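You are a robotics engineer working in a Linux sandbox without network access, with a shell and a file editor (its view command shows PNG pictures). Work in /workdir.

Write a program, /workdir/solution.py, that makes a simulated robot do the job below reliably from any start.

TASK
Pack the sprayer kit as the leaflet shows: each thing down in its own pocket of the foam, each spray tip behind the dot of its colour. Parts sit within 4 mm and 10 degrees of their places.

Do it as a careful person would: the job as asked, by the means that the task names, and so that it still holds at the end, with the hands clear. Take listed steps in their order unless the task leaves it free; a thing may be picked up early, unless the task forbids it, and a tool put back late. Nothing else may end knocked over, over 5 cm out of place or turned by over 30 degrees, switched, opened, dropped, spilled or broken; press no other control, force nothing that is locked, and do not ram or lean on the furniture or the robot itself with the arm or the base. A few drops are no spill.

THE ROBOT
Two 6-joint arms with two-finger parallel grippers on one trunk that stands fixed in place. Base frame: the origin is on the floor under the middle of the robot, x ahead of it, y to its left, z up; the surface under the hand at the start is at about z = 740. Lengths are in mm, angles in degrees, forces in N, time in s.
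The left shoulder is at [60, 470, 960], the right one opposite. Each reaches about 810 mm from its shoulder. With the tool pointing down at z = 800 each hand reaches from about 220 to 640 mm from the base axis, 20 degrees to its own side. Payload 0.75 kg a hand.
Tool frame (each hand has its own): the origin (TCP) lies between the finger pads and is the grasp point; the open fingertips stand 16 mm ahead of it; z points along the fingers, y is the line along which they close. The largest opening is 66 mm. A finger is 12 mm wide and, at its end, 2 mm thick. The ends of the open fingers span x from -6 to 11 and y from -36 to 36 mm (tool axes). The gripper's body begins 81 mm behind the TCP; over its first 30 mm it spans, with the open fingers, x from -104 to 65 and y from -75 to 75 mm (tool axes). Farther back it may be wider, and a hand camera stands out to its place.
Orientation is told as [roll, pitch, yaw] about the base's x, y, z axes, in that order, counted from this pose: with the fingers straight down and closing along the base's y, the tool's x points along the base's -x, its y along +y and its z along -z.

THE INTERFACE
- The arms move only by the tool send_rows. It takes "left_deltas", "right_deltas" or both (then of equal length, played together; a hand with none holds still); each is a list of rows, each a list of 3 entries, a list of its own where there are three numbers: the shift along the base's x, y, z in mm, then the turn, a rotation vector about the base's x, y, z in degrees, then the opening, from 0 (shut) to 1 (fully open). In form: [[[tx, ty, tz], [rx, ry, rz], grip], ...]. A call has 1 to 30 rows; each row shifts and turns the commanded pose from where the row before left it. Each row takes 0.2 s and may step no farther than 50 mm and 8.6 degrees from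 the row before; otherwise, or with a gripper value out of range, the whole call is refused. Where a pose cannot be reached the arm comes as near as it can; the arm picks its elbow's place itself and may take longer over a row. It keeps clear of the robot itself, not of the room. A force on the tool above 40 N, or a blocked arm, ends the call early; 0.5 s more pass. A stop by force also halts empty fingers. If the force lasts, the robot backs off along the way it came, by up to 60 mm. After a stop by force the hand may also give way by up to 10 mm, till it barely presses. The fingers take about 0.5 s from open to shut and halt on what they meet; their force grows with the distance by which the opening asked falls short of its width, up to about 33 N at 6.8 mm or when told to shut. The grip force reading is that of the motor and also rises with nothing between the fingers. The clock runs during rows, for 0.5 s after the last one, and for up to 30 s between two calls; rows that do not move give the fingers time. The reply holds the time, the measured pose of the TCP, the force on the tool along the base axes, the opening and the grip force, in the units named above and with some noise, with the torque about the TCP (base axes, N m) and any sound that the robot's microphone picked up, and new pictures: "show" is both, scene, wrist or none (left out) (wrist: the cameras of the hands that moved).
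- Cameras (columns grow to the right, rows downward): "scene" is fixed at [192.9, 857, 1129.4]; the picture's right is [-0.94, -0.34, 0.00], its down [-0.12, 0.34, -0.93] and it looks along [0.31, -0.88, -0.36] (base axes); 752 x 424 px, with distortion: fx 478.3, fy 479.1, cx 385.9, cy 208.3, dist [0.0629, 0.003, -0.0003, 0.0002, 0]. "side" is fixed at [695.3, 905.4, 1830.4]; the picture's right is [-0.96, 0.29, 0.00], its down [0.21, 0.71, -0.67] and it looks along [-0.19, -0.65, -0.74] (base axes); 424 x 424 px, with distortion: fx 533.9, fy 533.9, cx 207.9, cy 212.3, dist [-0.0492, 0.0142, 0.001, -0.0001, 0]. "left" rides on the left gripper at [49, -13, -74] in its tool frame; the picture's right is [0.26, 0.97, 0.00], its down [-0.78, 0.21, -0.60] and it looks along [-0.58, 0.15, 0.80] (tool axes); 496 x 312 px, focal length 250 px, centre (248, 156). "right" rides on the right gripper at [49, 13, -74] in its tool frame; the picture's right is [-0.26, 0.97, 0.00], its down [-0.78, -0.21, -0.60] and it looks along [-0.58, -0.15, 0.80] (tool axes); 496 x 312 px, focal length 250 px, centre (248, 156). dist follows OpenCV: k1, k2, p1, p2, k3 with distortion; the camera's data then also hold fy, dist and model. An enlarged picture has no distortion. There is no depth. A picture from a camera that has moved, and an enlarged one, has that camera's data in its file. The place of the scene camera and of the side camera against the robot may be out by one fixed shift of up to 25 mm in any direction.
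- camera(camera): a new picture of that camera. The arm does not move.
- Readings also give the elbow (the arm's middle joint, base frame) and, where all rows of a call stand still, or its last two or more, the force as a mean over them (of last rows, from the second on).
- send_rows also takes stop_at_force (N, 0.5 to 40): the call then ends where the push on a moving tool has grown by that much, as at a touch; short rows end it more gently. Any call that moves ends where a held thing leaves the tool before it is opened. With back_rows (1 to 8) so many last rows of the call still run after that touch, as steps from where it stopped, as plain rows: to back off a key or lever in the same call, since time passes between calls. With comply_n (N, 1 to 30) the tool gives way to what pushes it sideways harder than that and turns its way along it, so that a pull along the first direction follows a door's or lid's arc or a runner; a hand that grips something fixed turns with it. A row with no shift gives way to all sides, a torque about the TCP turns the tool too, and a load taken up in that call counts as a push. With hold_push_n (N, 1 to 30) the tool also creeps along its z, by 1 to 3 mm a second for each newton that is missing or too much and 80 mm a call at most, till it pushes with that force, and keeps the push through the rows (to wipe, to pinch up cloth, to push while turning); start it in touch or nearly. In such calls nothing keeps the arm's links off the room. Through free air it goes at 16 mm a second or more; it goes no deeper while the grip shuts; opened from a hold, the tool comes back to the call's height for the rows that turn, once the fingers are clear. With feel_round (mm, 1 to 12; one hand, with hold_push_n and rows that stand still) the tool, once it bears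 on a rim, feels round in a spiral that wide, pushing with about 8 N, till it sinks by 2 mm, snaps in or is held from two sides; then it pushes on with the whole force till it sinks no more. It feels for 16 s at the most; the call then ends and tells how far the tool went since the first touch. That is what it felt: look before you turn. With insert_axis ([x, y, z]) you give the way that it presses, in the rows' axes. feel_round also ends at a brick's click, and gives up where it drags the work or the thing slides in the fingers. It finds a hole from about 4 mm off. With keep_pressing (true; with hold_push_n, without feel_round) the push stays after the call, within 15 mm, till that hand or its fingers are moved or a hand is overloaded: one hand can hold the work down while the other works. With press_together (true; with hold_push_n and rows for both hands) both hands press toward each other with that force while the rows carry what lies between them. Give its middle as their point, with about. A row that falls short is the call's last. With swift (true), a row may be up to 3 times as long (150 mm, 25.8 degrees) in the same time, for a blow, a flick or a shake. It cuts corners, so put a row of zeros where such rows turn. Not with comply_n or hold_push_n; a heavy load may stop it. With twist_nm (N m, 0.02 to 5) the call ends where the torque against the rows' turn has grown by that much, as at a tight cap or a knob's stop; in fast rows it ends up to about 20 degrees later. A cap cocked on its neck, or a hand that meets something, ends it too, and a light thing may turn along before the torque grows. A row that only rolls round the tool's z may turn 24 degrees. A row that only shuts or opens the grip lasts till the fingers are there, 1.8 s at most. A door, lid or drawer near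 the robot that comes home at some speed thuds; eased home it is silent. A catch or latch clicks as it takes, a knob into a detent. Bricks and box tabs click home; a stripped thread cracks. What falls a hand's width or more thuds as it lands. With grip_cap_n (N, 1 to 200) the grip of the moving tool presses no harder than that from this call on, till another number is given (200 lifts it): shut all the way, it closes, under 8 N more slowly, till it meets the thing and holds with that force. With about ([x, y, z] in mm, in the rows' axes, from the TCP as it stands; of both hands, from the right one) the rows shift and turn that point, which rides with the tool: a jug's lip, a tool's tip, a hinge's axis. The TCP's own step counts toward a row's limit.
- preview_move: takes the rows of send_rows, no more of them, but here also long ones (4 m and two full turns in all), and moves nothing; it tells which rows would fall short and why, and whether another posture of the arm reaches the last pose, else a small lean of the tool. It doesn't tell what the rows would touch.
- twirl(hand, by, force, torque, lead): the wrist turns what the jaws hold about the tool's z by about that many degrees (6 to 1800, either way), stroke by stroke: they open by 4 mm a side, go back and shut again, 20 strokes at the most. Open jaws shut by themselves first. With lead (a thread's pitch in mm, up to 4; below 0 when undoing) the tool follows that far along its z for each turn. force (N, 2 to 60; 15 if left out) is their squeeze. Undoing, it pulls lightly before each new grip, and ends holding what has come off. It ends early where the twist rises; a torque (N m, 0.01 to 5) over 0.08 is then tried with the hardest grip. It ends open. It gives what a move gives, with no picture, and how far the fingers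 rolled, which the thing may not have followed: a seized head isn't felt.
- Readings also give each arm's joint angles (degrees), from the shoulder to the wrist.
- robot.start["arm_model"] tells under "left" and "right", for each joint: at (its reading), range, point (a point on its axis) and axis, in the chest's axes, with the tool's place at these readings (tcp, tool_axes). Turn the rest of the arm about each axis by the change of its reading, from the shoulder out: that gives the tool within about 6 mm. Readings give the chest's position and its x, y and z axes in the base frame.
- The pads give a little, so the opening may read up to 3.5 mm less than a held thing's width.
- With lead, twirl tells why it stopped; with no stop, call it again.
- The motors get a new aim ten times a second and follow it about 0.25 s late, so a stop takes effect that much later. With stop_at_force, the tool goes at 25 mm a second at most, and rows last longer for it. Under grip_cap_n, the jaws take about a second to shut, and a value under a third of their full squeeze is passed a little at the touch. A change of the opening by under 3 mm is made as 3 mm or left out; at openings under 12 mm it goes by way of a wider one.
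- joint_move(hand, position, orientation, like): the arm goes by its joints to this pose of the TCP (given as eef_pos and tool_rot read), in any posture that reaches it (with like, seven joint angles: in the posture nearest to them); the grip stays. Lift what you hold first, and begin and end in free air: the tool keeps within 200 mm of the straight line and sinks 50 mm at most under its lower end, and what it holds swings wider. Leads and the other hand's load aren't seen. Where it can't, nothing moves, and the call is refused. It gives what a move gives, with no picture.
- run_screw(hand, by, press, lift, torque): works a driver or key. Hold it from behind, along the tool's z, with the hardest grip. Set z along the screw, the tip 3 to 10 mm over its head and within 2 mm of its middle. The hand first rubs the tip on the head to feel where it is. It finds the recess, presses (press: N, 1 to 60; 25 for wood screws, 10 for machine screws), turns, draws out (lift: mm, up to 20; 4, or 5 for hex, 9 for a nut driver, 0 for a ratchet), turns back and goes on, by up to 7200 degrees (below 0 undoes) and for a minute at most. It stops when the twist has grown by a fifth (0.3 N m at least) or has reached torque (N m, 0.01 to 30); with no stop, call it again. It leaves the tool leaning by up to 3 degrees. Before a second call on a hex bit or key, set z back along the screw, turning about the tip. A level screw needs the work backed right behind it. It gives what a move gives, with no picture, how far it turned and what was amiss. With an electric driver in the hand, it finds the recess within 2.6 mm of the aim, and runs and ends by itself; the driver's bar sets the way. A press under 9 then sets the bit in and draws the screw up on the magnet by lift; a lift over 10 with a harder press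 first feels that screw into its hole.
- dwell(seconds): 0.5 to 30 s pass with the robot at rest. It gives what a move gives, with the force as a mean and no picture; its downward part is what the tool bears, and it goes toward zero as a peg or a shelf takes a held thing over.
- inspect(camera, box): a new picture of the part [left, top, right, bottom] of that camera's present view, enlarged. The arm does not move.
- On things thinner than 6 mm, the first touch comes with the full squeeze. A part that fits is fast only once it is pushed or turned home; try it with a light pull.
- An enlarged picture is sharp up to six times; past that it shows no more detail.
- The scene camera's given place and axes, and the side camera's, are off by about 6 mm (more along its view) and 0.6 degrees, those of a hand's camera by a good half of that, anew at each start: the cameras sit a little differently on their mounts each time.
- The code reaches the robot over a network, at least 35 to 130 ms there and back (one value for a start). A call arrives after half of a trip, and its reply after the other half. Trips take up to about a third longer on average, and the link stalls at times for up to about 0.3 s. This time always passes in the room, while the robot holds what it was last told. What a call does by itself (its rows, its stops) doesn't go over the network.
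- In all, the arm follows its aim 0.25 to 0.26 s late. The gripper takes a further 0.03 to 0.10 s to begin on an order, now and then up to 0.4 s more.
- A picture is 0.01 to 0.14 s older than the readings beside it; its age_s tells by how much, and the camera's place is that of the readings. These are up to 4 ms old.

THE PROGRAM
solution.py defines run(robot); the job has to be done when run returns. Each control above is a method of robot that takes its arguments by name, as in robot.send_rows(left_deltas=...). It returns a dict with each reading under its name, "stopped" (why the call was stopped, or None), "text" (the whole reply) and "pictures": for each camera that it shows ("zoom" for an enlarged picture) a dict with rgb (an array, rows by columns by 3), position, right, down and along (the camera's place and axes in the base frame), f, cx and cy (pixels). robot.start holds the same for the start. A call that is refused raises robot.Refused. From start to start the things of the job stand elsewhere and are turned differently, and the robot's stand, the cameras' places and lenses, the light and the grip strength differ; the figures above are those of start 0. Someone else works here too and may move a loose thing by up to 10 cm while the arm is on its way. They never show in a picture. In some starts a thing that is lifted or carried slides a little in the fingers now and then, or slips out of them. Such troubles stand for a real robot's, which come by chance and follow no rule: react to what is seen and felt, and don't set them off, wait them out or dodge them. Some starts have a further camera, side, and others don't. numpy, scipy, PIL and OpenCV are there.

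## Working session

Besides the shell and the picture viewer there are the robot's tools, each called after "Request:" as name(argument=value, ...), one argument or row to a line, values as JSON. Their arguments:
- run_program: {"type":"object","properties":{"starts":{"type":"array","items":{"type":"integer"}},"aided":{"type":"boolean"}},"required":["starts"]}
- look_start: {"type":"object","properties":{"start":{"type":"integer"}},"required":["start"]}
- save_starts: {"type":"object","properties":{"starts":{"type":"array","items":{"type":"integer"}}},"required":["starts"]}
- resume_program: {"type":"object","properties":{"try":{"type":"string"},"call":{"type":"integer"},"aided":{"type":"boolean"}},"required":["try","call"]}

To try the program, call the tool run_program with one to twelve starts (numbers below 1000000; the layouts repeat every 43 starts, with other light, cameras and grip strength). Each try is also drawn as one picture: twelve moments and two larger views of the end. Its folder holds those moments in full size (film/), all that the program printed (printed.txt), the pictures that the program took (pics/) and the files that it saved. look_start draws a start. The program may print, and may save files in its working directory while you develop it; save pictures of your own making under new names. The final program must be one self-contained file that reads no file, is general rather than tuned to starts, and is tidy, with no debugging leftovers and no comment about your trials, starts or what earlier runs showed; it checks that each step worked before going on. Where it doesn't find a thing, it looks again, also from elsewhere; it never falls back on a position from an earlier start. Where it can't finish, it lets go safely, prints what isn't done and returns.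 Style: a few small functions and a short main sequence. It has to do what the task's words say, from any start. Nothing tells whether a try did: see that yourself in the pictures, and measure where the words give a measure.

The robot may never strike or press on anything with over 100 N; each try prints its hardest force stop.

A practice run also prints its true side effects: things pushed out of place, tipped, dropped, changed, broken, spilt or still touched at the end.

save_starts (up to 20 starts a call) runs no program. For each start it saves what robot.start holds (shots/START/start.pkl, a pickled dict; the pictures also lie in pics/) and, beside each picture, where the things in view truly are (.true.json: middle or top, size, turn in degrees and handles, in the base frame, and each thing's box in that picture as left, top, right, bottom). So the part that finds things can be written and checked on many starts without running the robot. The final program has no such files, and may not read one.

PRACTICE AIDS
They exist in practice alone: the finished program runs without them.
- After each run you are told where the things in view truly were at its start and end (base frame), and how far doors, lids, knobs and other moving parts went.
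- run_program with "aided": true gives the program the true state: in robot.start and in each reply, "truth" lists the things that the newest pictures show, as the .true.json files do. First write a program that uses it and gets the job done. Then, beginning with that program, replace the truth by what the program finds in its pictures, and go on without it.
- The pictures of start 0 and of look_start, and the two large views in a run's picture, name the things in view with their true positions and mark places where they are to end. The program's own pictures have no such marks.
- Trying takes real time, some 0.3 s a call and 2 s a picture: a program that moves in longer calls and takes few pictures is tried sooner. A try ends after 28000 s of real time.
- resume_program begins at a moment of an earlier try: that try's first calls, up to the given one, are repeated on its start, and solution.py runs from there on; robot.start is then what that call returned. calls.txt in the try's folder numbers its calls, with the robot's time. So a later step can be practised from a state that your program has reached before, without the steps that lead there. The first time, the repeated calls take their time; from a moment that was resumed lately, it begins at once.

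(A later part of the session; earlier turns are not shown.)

```bash
cd /workdir && wc -l dev/m[0-9]_*.py && cat dev/m0_head.py dev/m1_arm.py dev/m2_shapes.py
```

```text
   67 dev/m0_head.py
  137 dev/m1_arm.py
  116 dev/m2_shapes.py
  176 dev/m3_kit.py
  169 dev/m4_vision.py
   80 dev/m5_motion.py
  266 dev/m6_bench.py
   99 dev/m7_find.py
  144 dev/m8_plan.py
  338 dev/m9_work.py
 1592 total
"""Pack the sprayer kit as its leaflet shows. Lengths are in mm, angles in degrees."""
import functools
import itertools

import cv2
import numpy as np
from scipy.optimize import least_squares
from scipy.spatial import ConvexHull
from scipy.spatial.transform import Rotation

TABLE = 740.0
UP = np.array([0.0, 0.0, 1.0])
inv, norm = np.linalg.inv, np.linalg.norm


class Trouble(Exception):
    """A step did not work."""


# ---------------------------------------------------------------- poses, as 4 x 4 matrices

def pose(shift=(0, 0, 0), turn=(0, 0, 0)):
    """The pose with this origin and this rotation vector."""
    m = np.eye(4)
    m[:3, :3], m[:3, 3] = cv2.Rodrigues(np.radians(np.array(turn, float)))[0], shift
    return m


def turn_of(m):
    return Rotation.from_matrix(m[..., :3, :3]).as_rotvec(degrees=True)


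def tilt(m):
    """How far the z axis of a pose leans from the vertical."""
    return np.degrees(np.arccos(np.clip(m[..., 2, 2], -1, 1)))


def spin(degrees):
    return pose(turn=(0, 0, degrees))


def about(point, turn):
    return pose(point, turn) @ pose(-np.array(point))


def raised(m, height):
    return pose((0, 0, height)) @ m


def levelled(m):
    """The pose with the same origin and the same heading of its y axis, and with z straight up."""
    return pose(m[:3, 3], (0, 0, np.degrees(np.arctan2(-m[0, 1], m[1, 1]))))


def carry(m, points):
    """The points, given in the frame m, in the frame that m is given in."""
    return np.asarray(points, float) @ m[..., :3, :3].swapaxes(-1, -2) + m[..., None, :3, 3]


def unit(v):
    return v / np.maximum(norm(v, axis=-1, keepdims=True), 1e-9)


def grid(*axes):
    """All combinations of the values on these axes."""
    return np.stack(np.meshgrid(*axes, indexing="ij"), -1).astype(float)


# ---------------------------------------------------------------- the arms

SHOULDER = {"left": np.array([60.0, 470, 960]), "right": np.array([60.0, -470, 960])}
UPPER_ARM, FOREARM, HAND = np.array([60.0, 0, 300]), 300.0, 199.7
FINGERS_DOWN = pose(turn=(0, 180, 0))
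OPEN = 66.0


def tool_pose(side, q):
    """Forward kinematics."""
    upper = pose(SHOULDER[side], (0, 0, q[0])) @ pose(turn=(0, q[1], 0))
    fore = upper @ pose(UPPER_ARM, (0, q[2], 0)) @ spin(q[3])
    return fore @ pose((0, 0, FOREARM), (0, q[4], 0)) @ pose((0, 0, HAND), (0, 0, q[5]))


def joints_for(side, tool):
    """Inverse kinematics for one pose or many; NaN where the arm is too short."""
    x, y, z = np.moveaxis(tool[..., :3, 3] - HAND * tool[..., :3, 2] - SHOULDER[side], -1, 0)
    a, crook = norm(UPPER_ARM), np.arctan2(UPPER_ARM[0], UPPER_ARM[2])
    with np.errstate(invalid="ignore"):
        bend = np.arccos((x * x + y * y + z * z - a * a - FOREARM ** 2) / (2 * a * FOREARM))
    waist = np.arctan2(y, x)
    lean = np.arctan2(np.hypot(x, y), z) - np.arctan2(FOREARM * np.sin(bend), a + FOREARM * np.cos(bend))
    c, s, cw, sw = np.cos(lean + bend), np.sin(lean + bend), np.cos(waist), np.sin(waist)
    fore = np.moveaxis(np.array([[c * cw, c * sw, -s], [-sw, cw, 0 * c], [s * cw, s * sw, c]]), (0, 1), (-2, -1))
    w = fore @ tool[..., :3, :3]
    wrist = (np.arctan2(w[..., 1, 2], w[..., 0, 2]), np.arccos(np.clip(w[..., 2, 2], -1, 1)),
             np.arctan2(w[..., 2, 1], -w[..., 2, 0]))
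    return np.degrees(np.stack([waist, lean - crook, bend + crook, *wrist], -1))


def joint_path(start, end, arch, shares):
    """Joint angles along the way; arch leans the shoulder back in between, which lifts the hand."""
    return start + np.outer(shares, end - start) + arch * np.outer(np.sin(np.pi * shares) ** 0.7, [0, -1, 0, 0, 1, 0])


def camera_pose(picture):
    axes = np.array([picture["right"], picture["down"], picture["along"]]).T
    return pose(picture["position"], Rotation.from_matrix(axes).as_rotvec(degrees=True))


class Arm:
    """One arm under closed-loop control of its joints.

    The motors' aim has to lead each joint by its sag and, while it moves, by its friction.
    The true arm differs from its readings by constant errors, which calibration finds."""

    FRICTION = np.array([0.1, 0.9, 0.44, 0.17, 0.3, 0.15])
    CLOSE_ENOUGH = np.array([0.04, 0.05, 0.06, 0.15, 0.12, 0.3])

    def __init__(self, robot, side):
        self.robot, self.side = robot, side
        self.read(robot.start)
        self.mount = inv(tool_pose(side, self.q)) @ camera_pose(robot.start["pictures"][side])
        self.set_errors(np.zeros(17))
        self.aim, self.sag, self.opening, self.load = self.q, np.zeros(6), OPEN, None
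        self.table_colour, self.snags, self.adrift = 255 * TABLE_GREEN, [], False

    def set_errors(self, errors):
        """Six joint offsets, the shift and turn of the lens, the shift and tilt of the arm's foot."""
        self.offsets, self.lens = errors[:6], self.mount @ pose(errors[6:9], errors[9:12])
        self.foot = pose(errors[12:15]) @ about(SHOULDER[self.side], (*errors[15:], 0))

    def read(self, reply):
        turn = Rotation.from_euler("xyz", reply[self.side + "_tool_rot"], degrees=True).as_rotvec(degrees=True)
        self.q = joints_for(self.side, pose(reply[self.side + "_eef_pos"], turn) @ FINGERS_DOWN)
        self.width, self.posture = reply[self.side + "_width"], reply[self.side + "_joint angles"]
        self.time = reply["time_s"]

    @property
    def tool(self):
        return self.tool_at(self.q)

    def tool_at(self, q):
        return self.foot @ tool_pose(self.side, q + self.offsets)

    def joints(self, tool):
        return joints_for(self.side, inv(self.foot) @ tool) - self.offsets

    def strain(self, tool):
        """A cost that rises toward the joints' limits, the singular postures, and those in which the arm got stuck."""
        low, high = np.array([-120, -70, 32, -110, 8, -170]), np.array([120, 66, 168, 110, 118, 170])
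        q = self.joints(tool)
        room = np.nan_to_num(np.minimum(q - low, high - q), nan=-99)
        snagged = sum(25 * (abs(q - snag).max(-1) < 12) for snag in self.snags)
        return snagged + (np.maximum(1 - room / [10, 10, 25, 40, 25, 15], 0) ** 2 * 5 + 1000 * (room < 0)).sum(-1)

    def send(self, aims, **options):
        """Play these motor aims, one row each unless the step is too long for one."""
        if np.isnan(aims).any():
            raise Trouble(f"the {self.side} arm is at full stretch")
        rows, last = [], tool_pose(self.side, self.aim)
        for aim in aims:
            this = tool_pose(self.side, aim)
            shift, turn = (this - last)[:3, 3], turn_of(this @ inv(last))
            n = int(max(norm(shift) / 48, norm(turn) / 8.4)) + 1
            rows += [[(shift / n).tolist(), (turn / n).round(6).tolist(), self.opening / OPEN]] * n
            last = this
        for first in range(0, len(rows), 30):
            reply = self.robot.send_rows(**{self.side + "_deltas": rows[first:first + 30]}, **options)
            self.read(reply)
            if reply["stopped"] or "out of reach" in reply["text"]:
                self.aim, self.adrift = self.q if reply["stopped"] else self.q + self.sag, not reply["stopped"]
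                self.snags.append(self.q)
                raise Trouble(f"the {self.side} arm was stopped: {reply['stopped'] or 'it cannot get there'}")
        self.aim = aims[-1]

    def step(self, target, arch=0):
        """One smooth move of the joints, arched upward if asked; what it falls short by corrects the next one."""
        if np.isnan(target).any():
            raise Trouble(f"the {self.side} arm cannot reach that far")
        way = target - self.q
        push = np.sign(way) * (abs(way) > self.CLOSE_ENOUGH)
        n = int(np.sqrt(np.max(abs(way) * [1, 1, 1, 0.6, 0.6, 0.4]) + 2 * arch) * 2.5) + 1
        shares = 0.5 - 0.5 * np.cos(np.minimum(np.arange(1, n + 2) / n, 1) * np.pi)
        self.send(joint_path(self.q, target, arch, shares) + self.sag + push * self.FRICTION)
        self.sag = np.clip(self.sag + (target - self.q) * np.where(abs(way) > 2, 1, 0.4 * abs(push)), -5, 5)

    def nudge(self, shift, rows=1):
        """Shift the aim without turning it, which is the arm's steadiest small move."""
        shift = (tool_pose(self.side, self.joints(pose(shift) @ self.tool)) - tool_pose(self.side, self.q))[:3, 3]
        aim = tool_pose(self.side, self.aim)
        self.send([joints_for(self.side, pose(shift * share) @ aim) for share in np.arange(1, rows + 1) / rows])

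    def set_opening(self, opening, **options):
        self.opening = float(np.clip(opening, 0, OPEN))
        self.send([self.aim] * 3, **options)

    def jump(self, q):
        """Let the robot find its own way to these angles; after it, the aim is known exactly."""
        tool = tool_pose(self.side, q)
        angles = Rotation.from_matrix((tool @ FINGERS_DOWN)[:3, :3]).as_euler("xyz", degrees=True)
        self.read(self.robot.joint_move(hand=self.side, position=tool[:3, 3].tolist(), orientation=angles.tolist(),
                                        like=list(self.posture)))
        self.aim, self.sag, self.adrift = q, q - self.q, False


# ---------------------------------------------------------------- shapes

# Weights on red, green and blue whose sum drops from a thing of that colour to what lies around it.
CONTRAST = {"red": (1, -1, 0), "orange": (1, -0.3, -0.7), "yellow": (0.8, 0.2, -1), "green": (0, 0.9, -1.5),
            "blue": (-0.6, -0.4, 1), "purple": (0.5, -1, 0.5), "white": (0.9, -0.8, 0.5), "grey": (0.9, -1, 0.5),
            "black": (0.65, -1.3, 0.45), "light": (0.33, 0.34, 0.33), "dark": (-0.33, -0.34, -0.33)}
# Hue, its tolerance, and the ranges of saturation and value, with the table's green taken as TABLE_GREEN.
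TABLE_GREEN = np.array([72, 108, 86], np.float32) / 255
SHADES = {"table": (143, 22, 0.18, 0.55, 0.1, 0.8), "red": (-3, 17, 0.4, 1, 0.15, 9), "orange": (28, 13, 0.42, 1, 0.3, 9),
          "yellow": (54, 12, 0.5, 1, 0.25, 9), "green": (117, 18, 0.44, 1, 0.15, 9), "blue": (207, 25, 0.3, 1, 0.12, 9),
          "purple": (270, 32, 0.18, 1, 0.2, 9), "white": (0, 180, 0, 0.18, 0.5, 9), "grey": (0, 180, 0, 0.17, 0.24, 0.8),
          "black": (0, 180, 0, 0.22, 0, 0.36), "foam": (0, 180, 0, 0.2, 0.08, 0.55),
          "light": (0, 180, 0, 0.4, 0.25, 9)}


class Solid:
    """A convex body of one colour."""

    def __init__(self, colour, points):
        hull = ConvexHull(points)
        self.colour, self.points = colour, hull.points[hull.vertices]
        self.planes, self.facets = np.unique(hull.equations.round(4), axis=0), hull.points[hull.simplices]
        self.cloud = np.vstack([self.points, self.skin(np.ptp(self.points, axis=0).max() / 12)])

    def entry(self, eye, points, margin=0.0):
        """Where the rays from the eye (0) through the points (1) enter the body; infinite if they miss it."""
        rate = (points - eye) @ self.planes[:, :3].T
        with np.errstate(divide="ignore", invalid="ignore"):
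            t = (margin - self.planes[:, 3] - self.planes[:, :3] @ eye) / rate
        enter, leave = np.where(rate < 0, t, 0).max(1), np.where(rate >= 0, t, np.inf).min(1)
        return np.where(enter < leave, enter, np.inf)

    def skin(self, spacing):
        """Points all over the surface, about this far apart."""
        n = int(norm(self.facets - np.roll(self.facets, 1, 1), axis=2).max() / spacing) + 2
        shares = np.array([(a, b, n - a - b) for a in range(n + 1) for b in range(n + 1 - a)]) / n
        points = np.vstack([self.points, *(shares @ self.facets)])
        return points[np.unique((points / spacing).round(), axis=0, return_index=True)[1]]


class Mark:
    """The outline of a flat patch, anticlockwise as seen from the side that it faces."""

    def __init__(self, colour, points, facing=UP):
        self.colour, self.points, self.facing = colour, np.array(points, float), np.array(facing, float)


def ring(radius, z, x=0.0, y=0.0, n=40):
    a = np.arange(n) * 2 * np.pi / n
    return np.c_[x + radius * np.cos(a), y + radius * np.sin(a), np.full(n, z)]


def lathe(*profile):
    """Points of a body of revolution about z, from (radius, z) pairs."""
    return np.vstack([ring(r, z) for r, z in profile])


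def rectangle(x0, x1, y0, y1, z):
    return np.array([(x0, y0, z), (x1, y0, z), (x1, y1, z), (x0, y1, z)], float)


def block(x0, x1, y0, y1, z0, z1, round_by=0.0):
    """Points of a box with rounded edges."""
    low, high = np.array([x0, y0, z0]) + round_by, np.array([x1, y1, z1]) - round_by
    ways = unit(np.array(list(itertools.product((1e-6, 1), repeat=3))[1:]))
    return np.vstack([np.where(np.array(s) > 0, high, low) + round_by * ways * s
                      for s in itertools.product((-1, 1), repeat=3)])


def oval(a, b, z, power):
    """Between an ellipse (power 1) and a rectangle (power 0)."""
    circle = ring(1, 0, n=32)
    return np.sign(circle) * abs(circle) ** power * [a, b, 0] + [0, 0, z]


def along_x(points, z, y=0.0):
    """Lay a shape down so that its z axis runs along x."""
    return carry(pose((0, y, z), (0, 90, 0)), points)


def along_y(points, z, x=0.0):
    return carry(pose((x, 0, z), (-90, 0, 0)), points)


def sample(outline, spacing):
    """Points along a closed outline, and its direction at each."""
    edges = np.roll(outline, -1, 0) - outline
    lengths = norm(edges, axis=1) + 1e-9
    ends = np.cumsum(lengths)
    count = max(int(ends[-1] / spacing), 10)
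    at = (np.arange(count) + 0.5) * ends[-1] / count
    i = np.searchsorted(ends, at)
    return outline[i] + edges[i] * (1 - (ends[i] - at) / lengths[i])[:, None], unit(edges[i])


FINGERTIP = 16.5
FINGER = Solid("black", np.vstack([rectangle(-w, w, inner, outer, z) for w, inner, outer, z in (
    (6, 0, 2.5, FINGERTIP), (24, 2.5, 21, -40), (28, 3, 24, -50), (20, 3, 25, -81))]))
FINGER_SKIN = FINGER.skin(6)
HAND_SKIN = np.vstack([Solid("black", points).skin(16) for points in (
    block(-17, 17, -75, 75, -100, -81), block(-45, 32, -32, 32, -135, -100), block(25, 65, -28, 28, -100, -72),
    np.vstack([rectangle(-104, -45, -21, 21, -105), rectangle(-124, -45, -21, 21, -145)]),
    block(-28, 28, -28, 28, -230, -135))])


def fingers(tool, opening):
    """The two fingers, as (pose, solid) pairs."""
    return [(tool @ spin(a) @ pose((0, opening / 2, 0)), FINGER) for a in (0, 180)]


def finger_skin(opening):
    """Points all over both fingers, in the tool's frame; for one opening or many."""
    one = FINGER_SKIN + np.multiply.outer(opening, [[0, 0.5, 0]])
    return np.concatenate([one, one * [1, -1, 1]], -2)
```

```bash
cd /workdir && cat dev/m3_kit.py dev/m4_vision.py
```

```text
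# ---------------------------------------------------------------- the kit

FOAM, RIM = 37.0, 64.0
TIP_COLOURS, TIPS_X, DOTS_Y = ("red", "green", "grey"), (94, 124, 154), -36.5
SAME = np.eye(4)
ANY_SPIN = [spin(a) for a in range(0, 360, 15)]
UPRIGHT, ROLLED, TOPPLED, FLIPPED, REVERSED = (0, 0, 0), (90, 0, 0), (0, 90, 0), (0, 180, 0), (0, 0, 180)


class Thing:
    """Something rigid. Its pose is None until it is found.

    twins are the turns that leave it the same; rests are those in which it can lie, the usual one first."""

    def __init__(self, name, solids, grips=(), marks=(), twins=(SAME,), rests=(UPRIGHT,), spacing=1.5):
        self.name, self.solids, self.grips, self.marks = name, solids, grips, list(marks)
        self.twins, self.spacing, self.pose, self.mirages = np.array(twins), spacing, None, []
        self.points = np.vstack([solid.points for solid in solids])
        self.skin = np.vstack([solid.skin(8) for solid in solids])
        self.middle = (self.points.min(0) + self.points.max(0)) / 2
        self.radius = norm(self.points - self.middle, axis=1).max()
        turned = [pose(turn=turn) @ pose(-self.middle) for turn in rests]
        self.rests = [raised(m, -carry(m, self.points)[:, 2].min()) for m in turned]

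    @property
    def place(self):
        return carry(self.pose, [self.middle])[0]


class Part(Thing):
    """A thing to pack. seat is its place in the box; lookalikes are turns that only a close look can tell.

    It is set in lead mm toward the box's y, and is surely in its pocket from leeway mm above its seat on."""

    def __init__(self, name, seat, *shape, squeeze=200, lookalikes=(), lead=0, leeway=None, **more):
        super().__init__(name, *shape, **more)
        self.seat, self.depth, self.squeeze, self.lead = pose(seat), FOAM - seat[2], squeeze, lead
        self.leeway = leeway or max(0.45 * self.depth, self.depth - 12)
        self.lookalikes = [about(self.middle, turn) for turn in lookalikes]
        self.last_place, self.doubtful, self.checked = np.array([450, 0, TABLE]), False, False
        self.tries = 0

    def lose(self, message):
        self.last_place, self.pose = self.place, None
        raise Trouble(f"the {self.name} {message}")


class Grip:
    """A pose of the tool in a thing's frame, the thing's width there, and how unwelcome it is."""

    def __init__(self, tool, width, cost=0.0):
        self.tool, self.width, self.cost = tool, width, cost


def pinches(point, width, depth, yaws, cost=0.0, steepest=50):
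    """Grips that close on this point at every pitch; the fingertips end depth below it."""
    grips = []
    for yaw, pitch in itertools.product(yaws, range(-steepest, steepest + 1, 5)):
        bite = max((depth - 6 * abs(np.sin(np.radians(pitch)))) / np.cos(np.radians(pitch)), 1.5)
        tool = pose(point) @ spin(yaw) @ pose(turn=(0, 180 + pitch, 0)) @ pose((0, 0, bite - FINGERTIP))
        grips.append(Grip(tool, width, cost))
    return grips


def turned_about(height, turn, grips):
    """These grips, turned about the point at this height in a thing."""
    return [Grip(about((0, 0, height), turn) @ grip.tool, grip.width, grip.cost) for grip in grips]


def either_end(height, grips):
    return grips + turned_about(height / 2, FLIPPED, grips)


def sprayer():
    bars = [block(-92.8, -57.5, -92.6, 35, 7, 47, 3), block(-16.5, -2.2, -82, 35, 7, 47, 3),
            block(-80, -12, -92.6, -72.5, 7, 47, 3), block(-80, -8, 12.5, 35, 7, 47, 3)]
    rear = np.vstack([oval(24.5, 31, -111, 0.8), oval(26.4, 32.8, -109, 0.8), oval(26.4, 32.8, 4, 0.8)])
    front = np.vstack([oval(24.8, 31.2, 4, 0.8), oval(24.7, 30, 110.6, 0.8)])
    body = [along_x(rear, 27, 59.2), along_x(front, 27, 59.2), along_y(lathe((14, 20), (14, 35)), 27, 60)]
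    screws = [Mark("dark", ring(3, 47, x, y)) for x, y in ((-82.7, 19), (-9.3, 19.2), (-82.7, -81.5), (-12.8, -81.4))]
    grips = [grip for y in (-5, -25, -45) for grip in pinches((-9.4, y, 37), 14.3, 9, (90, 270), -0.3 * y)]
    return Part("sprayer", (-49.85, 23.3, 10), [Solid("white", points) for points in body + bars], grips, screws,
                rests=[(2.7, 0, 0)], spacing=3, lead=1.5, leeway=4.5)


def bottle(x):
    solids = [Solid("white", block(-22.1, 22.1, -49.2, 31.3, 0, 44.3, 5.8)),
              Solid("blue", along_y(lathe((14.2, 31.3), (14.2, 49)), 22.1))]
    return Part("bottle", (x, -27.8, 15), solids, pinches((0, -6, 32), 44.2, 9, (90, 270)),
                rests=[UPRIGHT, ROLLED], spacing=2.5)


def hank():
    cable = np.vstack([oval(33.5 - inset, 12 - inset, z, 0.81) for inset, z in ((2, 0), (0, 2), (0, 16.4), (2, 18.3))])
    solids = [Solid("black", cable), Solid("white", block(-10, 10, -12, 12, 0, 17.9))]
    return Part("cable hank", (85, -103, 29), solids, pinches((0, 0, 12), 24, 5, (0, 180)),
                [Mark("light", rectangle(-10, 10, -12, 12, 17.9))], twins=[SAME, spin(180)])


def battery():
    solids = [Solid("purple", along_x(lathe((8.1, -32.5), (9, -31.6), (9, 19)), 9)),
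              Solid("red", along_x(lathe((9, 19), (9, 31.6), (8.1, 32.5)), 9))]
    return Part("battery", (-8, -103, 28), solids, pinches((0, 0, 9), 18, 5.3, (0, 180)),
                twins=[about((0, 0, 9), (roll, 0, 0)) for roll in (0, -12, 12, -24, 24)], lookalikes=[REVERSED])


def brush():
    solids = [Solid("orange", block(-45, 21.8, -6.1, 6.1, 0, 16.1, 2.7)),
              Solid("white", block(21.8, 45.1, -5.1, 5.1, 1.2, 15.2, 2))]
    from_the_side = turned_about(8, (-90, 0, 0), pinches((-2, 0, 9), 16.1, 5, (0, 180)))
    return Part("brush", (-110, -103, 30), solids, pinches((-2, 0, 11), 12.2, 5, (0, 180)) + from_the_side,
                rests=[UPRIGHT, ROLLED, (0, -90, 0)], lookalikes=[REVERSED, ROLLED])


def adaptor():
    grips = pinches((0, 0, 32), 25.8, 10, (90,)) + pinches((0, 0, 32), 40, 10, (0,), 1)
    solids = [Solid("black", block(-12.9, 12.9, -20, 20, 0, 42, 2.8)), Solid("white", block(-2.4, 2.4, -6, 6, 41.9, 42.1))]
    return Part("adaptor", (148, 28, 17), solids, either_end(42, grips), [Mark("light", rectangle(-2.5, 2.5, -6.1, 6.1, 42))],
                twins=[SAME, spin(180)], rests=[UPRIGHT, TOPPLED, ROLLED], lookalikes=[ROLLED, FLIPPED, (-90, 0, 0)])


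def cup():
    return Part("cup", (102, 30, 17), [Solid("blue", lathe((18.5, 0), (18.5, 42)))],
                either_end(42, pinches((0, 0, 31), 37, 9, (0,))), [Mark("dark", ring(16.9, 42))],
                twins=ANY_SPIN, rests=[UPRIGHT, TOPPLED], lookalikes=[FLIPPED], squeeze=12)


def funnel():
    """Its last rest is no steady one: set down like that, it rocks upright."""
    solids = [Solid("yellow", lathe((25, 0), (25, 9.8), (6, 26))), Solid("yellow", lathe((6, 26), (5, 44)))]
    return Part("funnel", (125, 88, 18), solids, pinches((0, 0, 36), 11, 7, (0,), steepest=80),
                [Mark("dark", ring(3.8, 44))], twins=ANY_SPIN, rests=[UPRIGHT, (0, 120.3, 0), (0, 30, 0)], squeeze=15)


def tip(colour, x):
    return Part(f"{colour} tip", (x, -18, 24.5), [Solid(colour, lathe((8.95, 0), (8.95, 23.7), (5, 30.7)))],
                either_end(30.7, pinches((0, 0, 19), 17.9, 6, (0,))),
                [Mark("light", ring(5, 30.7)), Mark("dark", ring(1.55, 30.7))],
                twins=ANY_SPIN, rests=[UPRIGHT, TOPPLED], lookalikes=[FLIPPED], spacing=1)


def spare_filter(x):
    solids = [Solid("orange", lathe((7.9, 0), (8.7, 0.8), (8.7, 31.2), (7.9, 32)))]
    solids += [Solid("light", lathe((9, z), (9, z + 3.5))) for z in (2, 26.5)]
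    return Part("filter", (x, -62, 24), solids, pinches((0, 0, 21), 18, 7, (0,)), spacing=1, rests=[UPRIGHT, TOPPLED],
                twins=ANY_SPIN + [about((0, 0, 16), FLIPPED) @ turn for turn in ANY_SPIN])


def pockets():
    """The pockets' outlines in the box's frame: x runs to the right as the leaflet shows it, y to the sprayer."""
    outlines = [[(-163.1, 49.1), (-144.3, 49.1), (-144.3, -70.3), (-50.5, -70.3), (-50.5, 49.1), (-6.3, 49.1),
                 (-6.3, 37.2), (26.3, 37.2), (26.3, 49.1), (63.4, 49.1), (63.4, 116.9), (-163.1, 116.9)]]
    outlines += [[(x - 23, -78), (x + 23, -78), (x + 23, 4), (x + 15.3, 4), (x + 15.3, 22.4), (x - 15.3, 22.4),
                  (x - 15.3, 4), (x - 23, 4)] for x in (-12, 50)]
    slots = [(-110, -103, 46, 7), (-8, -103, 33.5, 10), (85, -103, 35, 13), (148, 28, 14, 21)]
    holes = [(125, 88, 25.95), (102, 30, 19.45), (105, -62, 9.82), (145, -62, 9.82)] + [(x, -18, 9.82) for x in TIPS_X]
    return ([np.c_[outline, np.full(len(outline), FOAM)] for outline in outlines]
            + [rectangle(x - a, x + a, y - b, y + b, FOAM) for x, y, a, b in slots]
            + [ring(r, FOAM, x, y) for x, y, r in holes])


def kit_box():
    walls = [block(-179, -176, -134, 134, 0, RIM), block(176, 179, -134, 134, 0, RIM),
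             block(-179, 179, -134, -131, 0, RIM), block(-179, 179, 131, 134, 0, RIM)]
    solids = [Solid("foam", block(-176, 176, -131, 131, 0, FOAM))] + [Solid("light", wall) for wall in walls]
    outlines = pockets() + [rectangle(-176, 176, -130.9, 130.9, height) for height in (FOAM, RIM)]
    spots = [(x, y, 0) for x in range(-150, 151, 30) for y in (-132.5, 132.5)]
    spots += [(x, y, 90) for y in range(-105, 106, 30) for x in (-177.5, 177.5)]
    grips = [grip for x, y, yaw in spots for grip in pinches((x, y, RIM - 8), 3, 8, (yaw, yaw + 180), steepest=30)]
    return Thing("box", solids, grips, [Mark("dark", outline) for outline in outlines], spacing=4)


def board():
    return Thing("board", [Solid("grey", block(-110, 110, -52.5, 52.5, 0, 8))], spacing=4)


# ---------------------------------------------------------------- fitting shapes to pictures

class View:
    """A picture from a hand's camera. Its pose follows from the arm's readings and latest calibration."""

    def __init__(self, arm, picture):
        self.arm, self.q, self.opening, self.offset = arm, arm.q, arm.width, SAME
        self.rgb = cv2.GaussianBlur(picture["rgb"].astype(np.float32), (0, 0), 0.7)
        self.size = np.array(self.rgb.shape[1::-1])
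        self.focal, self.middle = picture["f"], np.array([picture["cx"], picture["cy"]]) - 0.5
        hue, saturation, value = cv2.split(cv2.cvtColor(self.rgb, cv2.COLOR_RGB2HSV))
        table = (abs(hue - 141) < 33) & (saturation > 0.2) & (saturation < 0.55) & (value > 40)
        if table.mean() > 0.03:
            arm.table_colour = np.median(self.rgb[table], 0)
        self.gain = TABLE_GREEN / arm.table_colour

    @property
    def tool(self):
        return self.offset @ self.arm.tool_at(self.q)

    @property
    def camera(self):
        return self.tool @ self.arm.lens

    def project(self, seen):
        """Pixels of points given in the camera's frame."""
        return seen[..., :2] / np.maximum(seen[..., 2:], 1) * self.focal + self.middle

    def colours(self, pixels):
        pixels = pixels.astype(np.float32)
        return cv2.remap(self.rgb, pixels[..., 0], pixels[..., 1], cv2.INTER_LINEAR, borderMode=cv2.BORDER_REPLICATE)

    def overhead(self, image, size, height):
        """An image of this view laid on a level plane, in table cells of this size; 0 out of sight."""
        cell = np.array([[0, size, CORNER[0]], [size, 0, CORNER[1]], [0, 0, height], [0, 0, 1]])
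        lens = np.array([[self.focal, 0, self.middle[0]], [0, self.focal, self.middle[1]], [0, 0, 1]])
        return cv2.warpPerspective(image.astype(np.float32), lens @ inv(self.camera)[:3] @ cell,
                                   np.ceil(SPAN[::-1] / size).astype(int), flags=cv2.INTER_LINEAR | cv2.WARP_INVERSE_MAP)

    def painted(self, colour, pixels=None):
        """Which pixels, of these or of all, have this colour."""
        hue, tolerance, *ranges = SHADES[colour]
        hsv = cv2.cvtColor((self.rgb if pixels is None else self.colours(pixels)) * self.gain, cv2.COLOR_RGB2HSV)
        within = (hsv[..., 1:] >= ranges[::2]) & (hsv[..., 1:] <= ranges[1::2])
        return within.all(2) & (abs((hsv[..., 0] - hue + 180) % 360 - 180) <= tolerance)

    def covered(self, bodies, grow=5):
        """Which pixels these (pose, solid) pairs take up."""
        mask, to_camera = np.zeros(self.rgb.shape[:2], np.uint8), inv(self.camera)
        for place, solid in bodies:
            seen = carry(to_camera @ place, solid.cloud)
            if (seen[:, 2] > 4).any():
                outline = cv2.convexHull(self.project(seen[seen[:, 2] > 4]).clip(-3e4, 3e4).astype(np.int32))
                cv2.fillConvexPoly(mask, outline, 1)
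        return cv2.dilate(mask, np.ones((grow, grow))) > 0

    def unblocked(self, bodies=()):
        return ~self.covered(fingers(self.tool, self.opening), 11) & ~self.covered(bodies, 3)


def visible_edges(model, at, view, others):
    """Points on the model's silhouette and marks that the view can show: (points, directions, contrasts)."""
    to_camera = inv(view.camera) @ at
    eye, found = inv(to_camera)[:3, 3], []
    for shape in [solid for solid in model.solids if solid.colour in CONTRAST] + model.marks:
        if isinstance(shape, Mark):
            if unit(eye - shape.points.mean(0)) @ shape.facing < 0.2:
                continue
            outline = shape.points
        else:
            pixels = view.project(carry(to_camera, shape.points)).astype(np.float32)
            outline = shape.points[cv2.convexHull(pixels, clockwise=True, returnPoints=False)[:, 0]]
        points, ways = sample(outline, model.spacing)
        keep = np.ones(len(points), bool)
        for solid in model.solids:
            if isinstance(shape, Mark):
                keep &= solid.entry(eye, points, -0.5) > 1
            elif solid is not shape:
                keep &= solid.entry(eye, points, 0.15) > (1e9 if solid.colour == shape.colour else 1)
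        found.append(np.c_[points, ways, np.tile(CONTRAST[shape.colour], (len(points), 1))][keep])
    found = np.vstack(found + [np.zeros((0, 9))])
    seen = carry(to_camera, found[:, :3])
    pixels = view.project(seen)
    found = found[(seen[:, 2] > 20) & (pixels > 3).all(1) & (pixels < view.size - 4).all(1)]
    for (place, solid), depth in [(f, 1e9) for f in fingers(view.tool, view.opening)] + [(o, 1) for o in others]:
        to_solid = inv(place) @ at
        found = found[solid.entry(carry(to_solid, [eye])[0], carry(to_solid, found[:, :3]), 0.8) > depth]
    return found[:, :3], found[:, 3:6], found[:, 6:]


def match_edges(model, at, view, others, reach):
    """Look across each visible edge, as far as reach, for its step in colour.

    Gives the edge points and, for each, the plane through the camera in which the step lies.
    The edges of black things count only in front of the table: before the foam they mislead."""
    points, ways, contrasts = visible_edges(model, at, view, others)
    if not len(points):
        return points, np.zeros((0, 4)), np.zeros(0)
    camera = view.camera
    seen = carry(inv(camera) @ at, points)
    pixels = view.project(seen)
    along = unit(view.project(carry(inv(camera) @ at, points + 0.1 * ways)) - pixels)
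    out = along[:, ::-1] * [-1, 1]
    pixel = seen[:, 2] / view.focal
    span = np.maximum(reach / pixel, 2)[:, None]
    steps = np.arange(-int(span.max()) - 3, int(span.max()) + 4)
    line = pixels[:, None] + steps[:, None] * out[:, None]
    profile = sum(view.colours(line + side * along[:, None]) for side in (-1.5, 0, 1.5)) / 3
    level = (profile * contrasts[:, None]).sum(2)
    drop = (level[:, :-4] + level[:, 1:-3] - level[:, 3:-1] - level[:, 4:]) / 2
    slope = norm(profile[:, 1:-3] - profile[:, 3:-1], axis=2)
    strength = np.sqrt(np.maximum(drop, -0.3 * drop) * slope)
    steps, rows = steps[2:-2], np.arange(len(points))
    appeal = np.minimum(strength, 40 + strength / 4) * (1.5 - 0.5 * (steps / span) ** 2) * (abs(steps) <= span)
    if reach > 2:
        tint = (np.log(profile + 20) * contrasts[:, None]).sum(2)
        appeal *= np.clip(abs(tint[:, :-4] - tint[:, 4:]), 0.1, 1)
    best = np.clip(appeal.argmax(1), 1, len(steps) - 2)
    a, b, c = (strength[rows, best + k] for k in (-1, 0, 1))
    hit = pixels + out * (steps[best] + np.clip(0.5 * (a - c) / np.minimum(a - 2 * b + c, -1e-6), -1, 1))[:, None]
    ray = np.c_[(hit - view.middle) / view.focal, np.ones(len(hit))]
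    normal = unit(np.cross(ray, np.c_[along, np.zeros(len(hit))])) @ camera[:3, :3].T
    planes = np.c_[normal, -normal @ camera[:3, 3]]
    planes[b < 4] = np.nan
    telling = (contrasts != CONTRAST["black"]).any(1) | view.painted("table", line).any(1)
    return points[telling], planes[telling], pixel[telling]


class Fit:
    """The pose at which a model's edges agree best with some views.

    slack tells how far the guess may be out: three shifts and three turns, in a frame at the model's middle unless
    another is given. A seventh unknown is the glare that makes things look wider or thinner than they are.
    seen counts the edge points in sight, count those that lie on an edge in the pictures; quality is their share."""

    def __init__(self, model, guess, views, slack, reaches, others=(), frame=None, start=(0,) * 6):
        frame = pose(carry(guess, [model.middle])[0]) if frame is None else frame
        change, prior = np.append(start, 0.0), np.diag(1 / np.square([*slack, 0.5]))

        def changed():
            return frame @ pose(change[:3], change[3:6]) @ inv(frame) @ guess

        for reach in reaches:
            points, planes, pixel = map(np.concatenate, zip(*(
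                match_edges(model, changed(), view, others, reach) for view in views)))
            self.seen, ok = len(points), np.isfinite(planes[:, 0])
            points, planes, pixel, blur = points[ok], planes[ok], pixel[ok], np.hypot(0.12, 0.4 * pixel[ok])
            for tolerance in reach / np.array([2, 3, 4, 5]):
                placed, normal = carry(changed(), points), planes[:, :3] @ frame[:3, :3]
                miss = (placed * planes[:, :3]).sum(1) + planes[:, 3] + change[6] * pixel
                slopes = np.c_[normal, np.radians(np.cross(carry(inv(frame), placed) - change[:3], normal)), pixel]
                weight = 1 / (1 + (miss / np.maximum(tolerance, 2 * blur)) ** 2) ** 2 / blur ** 2
                weighted = slopes.T * weight * min(1, 40 / max(len(miss), 1))
                self.doubt = inv(weighted @ slopes + prior)
                change -= self.doubt @ (weighted @ miss + prior @ change)
        self.pose, self.count = changed(), int((abs(miss) < 3 * blur).sum())
        self.quality, self.change = self.count / max(self.seen, 20), change


def best_fit(model, guess, views, slack, others=(), frame=None):
    """A fit from the guess or, if that is poor, from one of some starts scattered around it."""
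    best = Fit(model, guess, views, slack, (4, 2, 1, 1), others, frame)
    for start in np.random.default_rng(0).normal(0, slack, (16, 6)) * np.linspace(0, 1.5, 16)[:, None]:
        if best.quality < 0.87:
            fit = Fit(model, guess, views, slack, (8, 5, 3, 2, 1), others, frame, start)
            best = fit if fit.quality > best.quality + 0.05 else best
    return best
```

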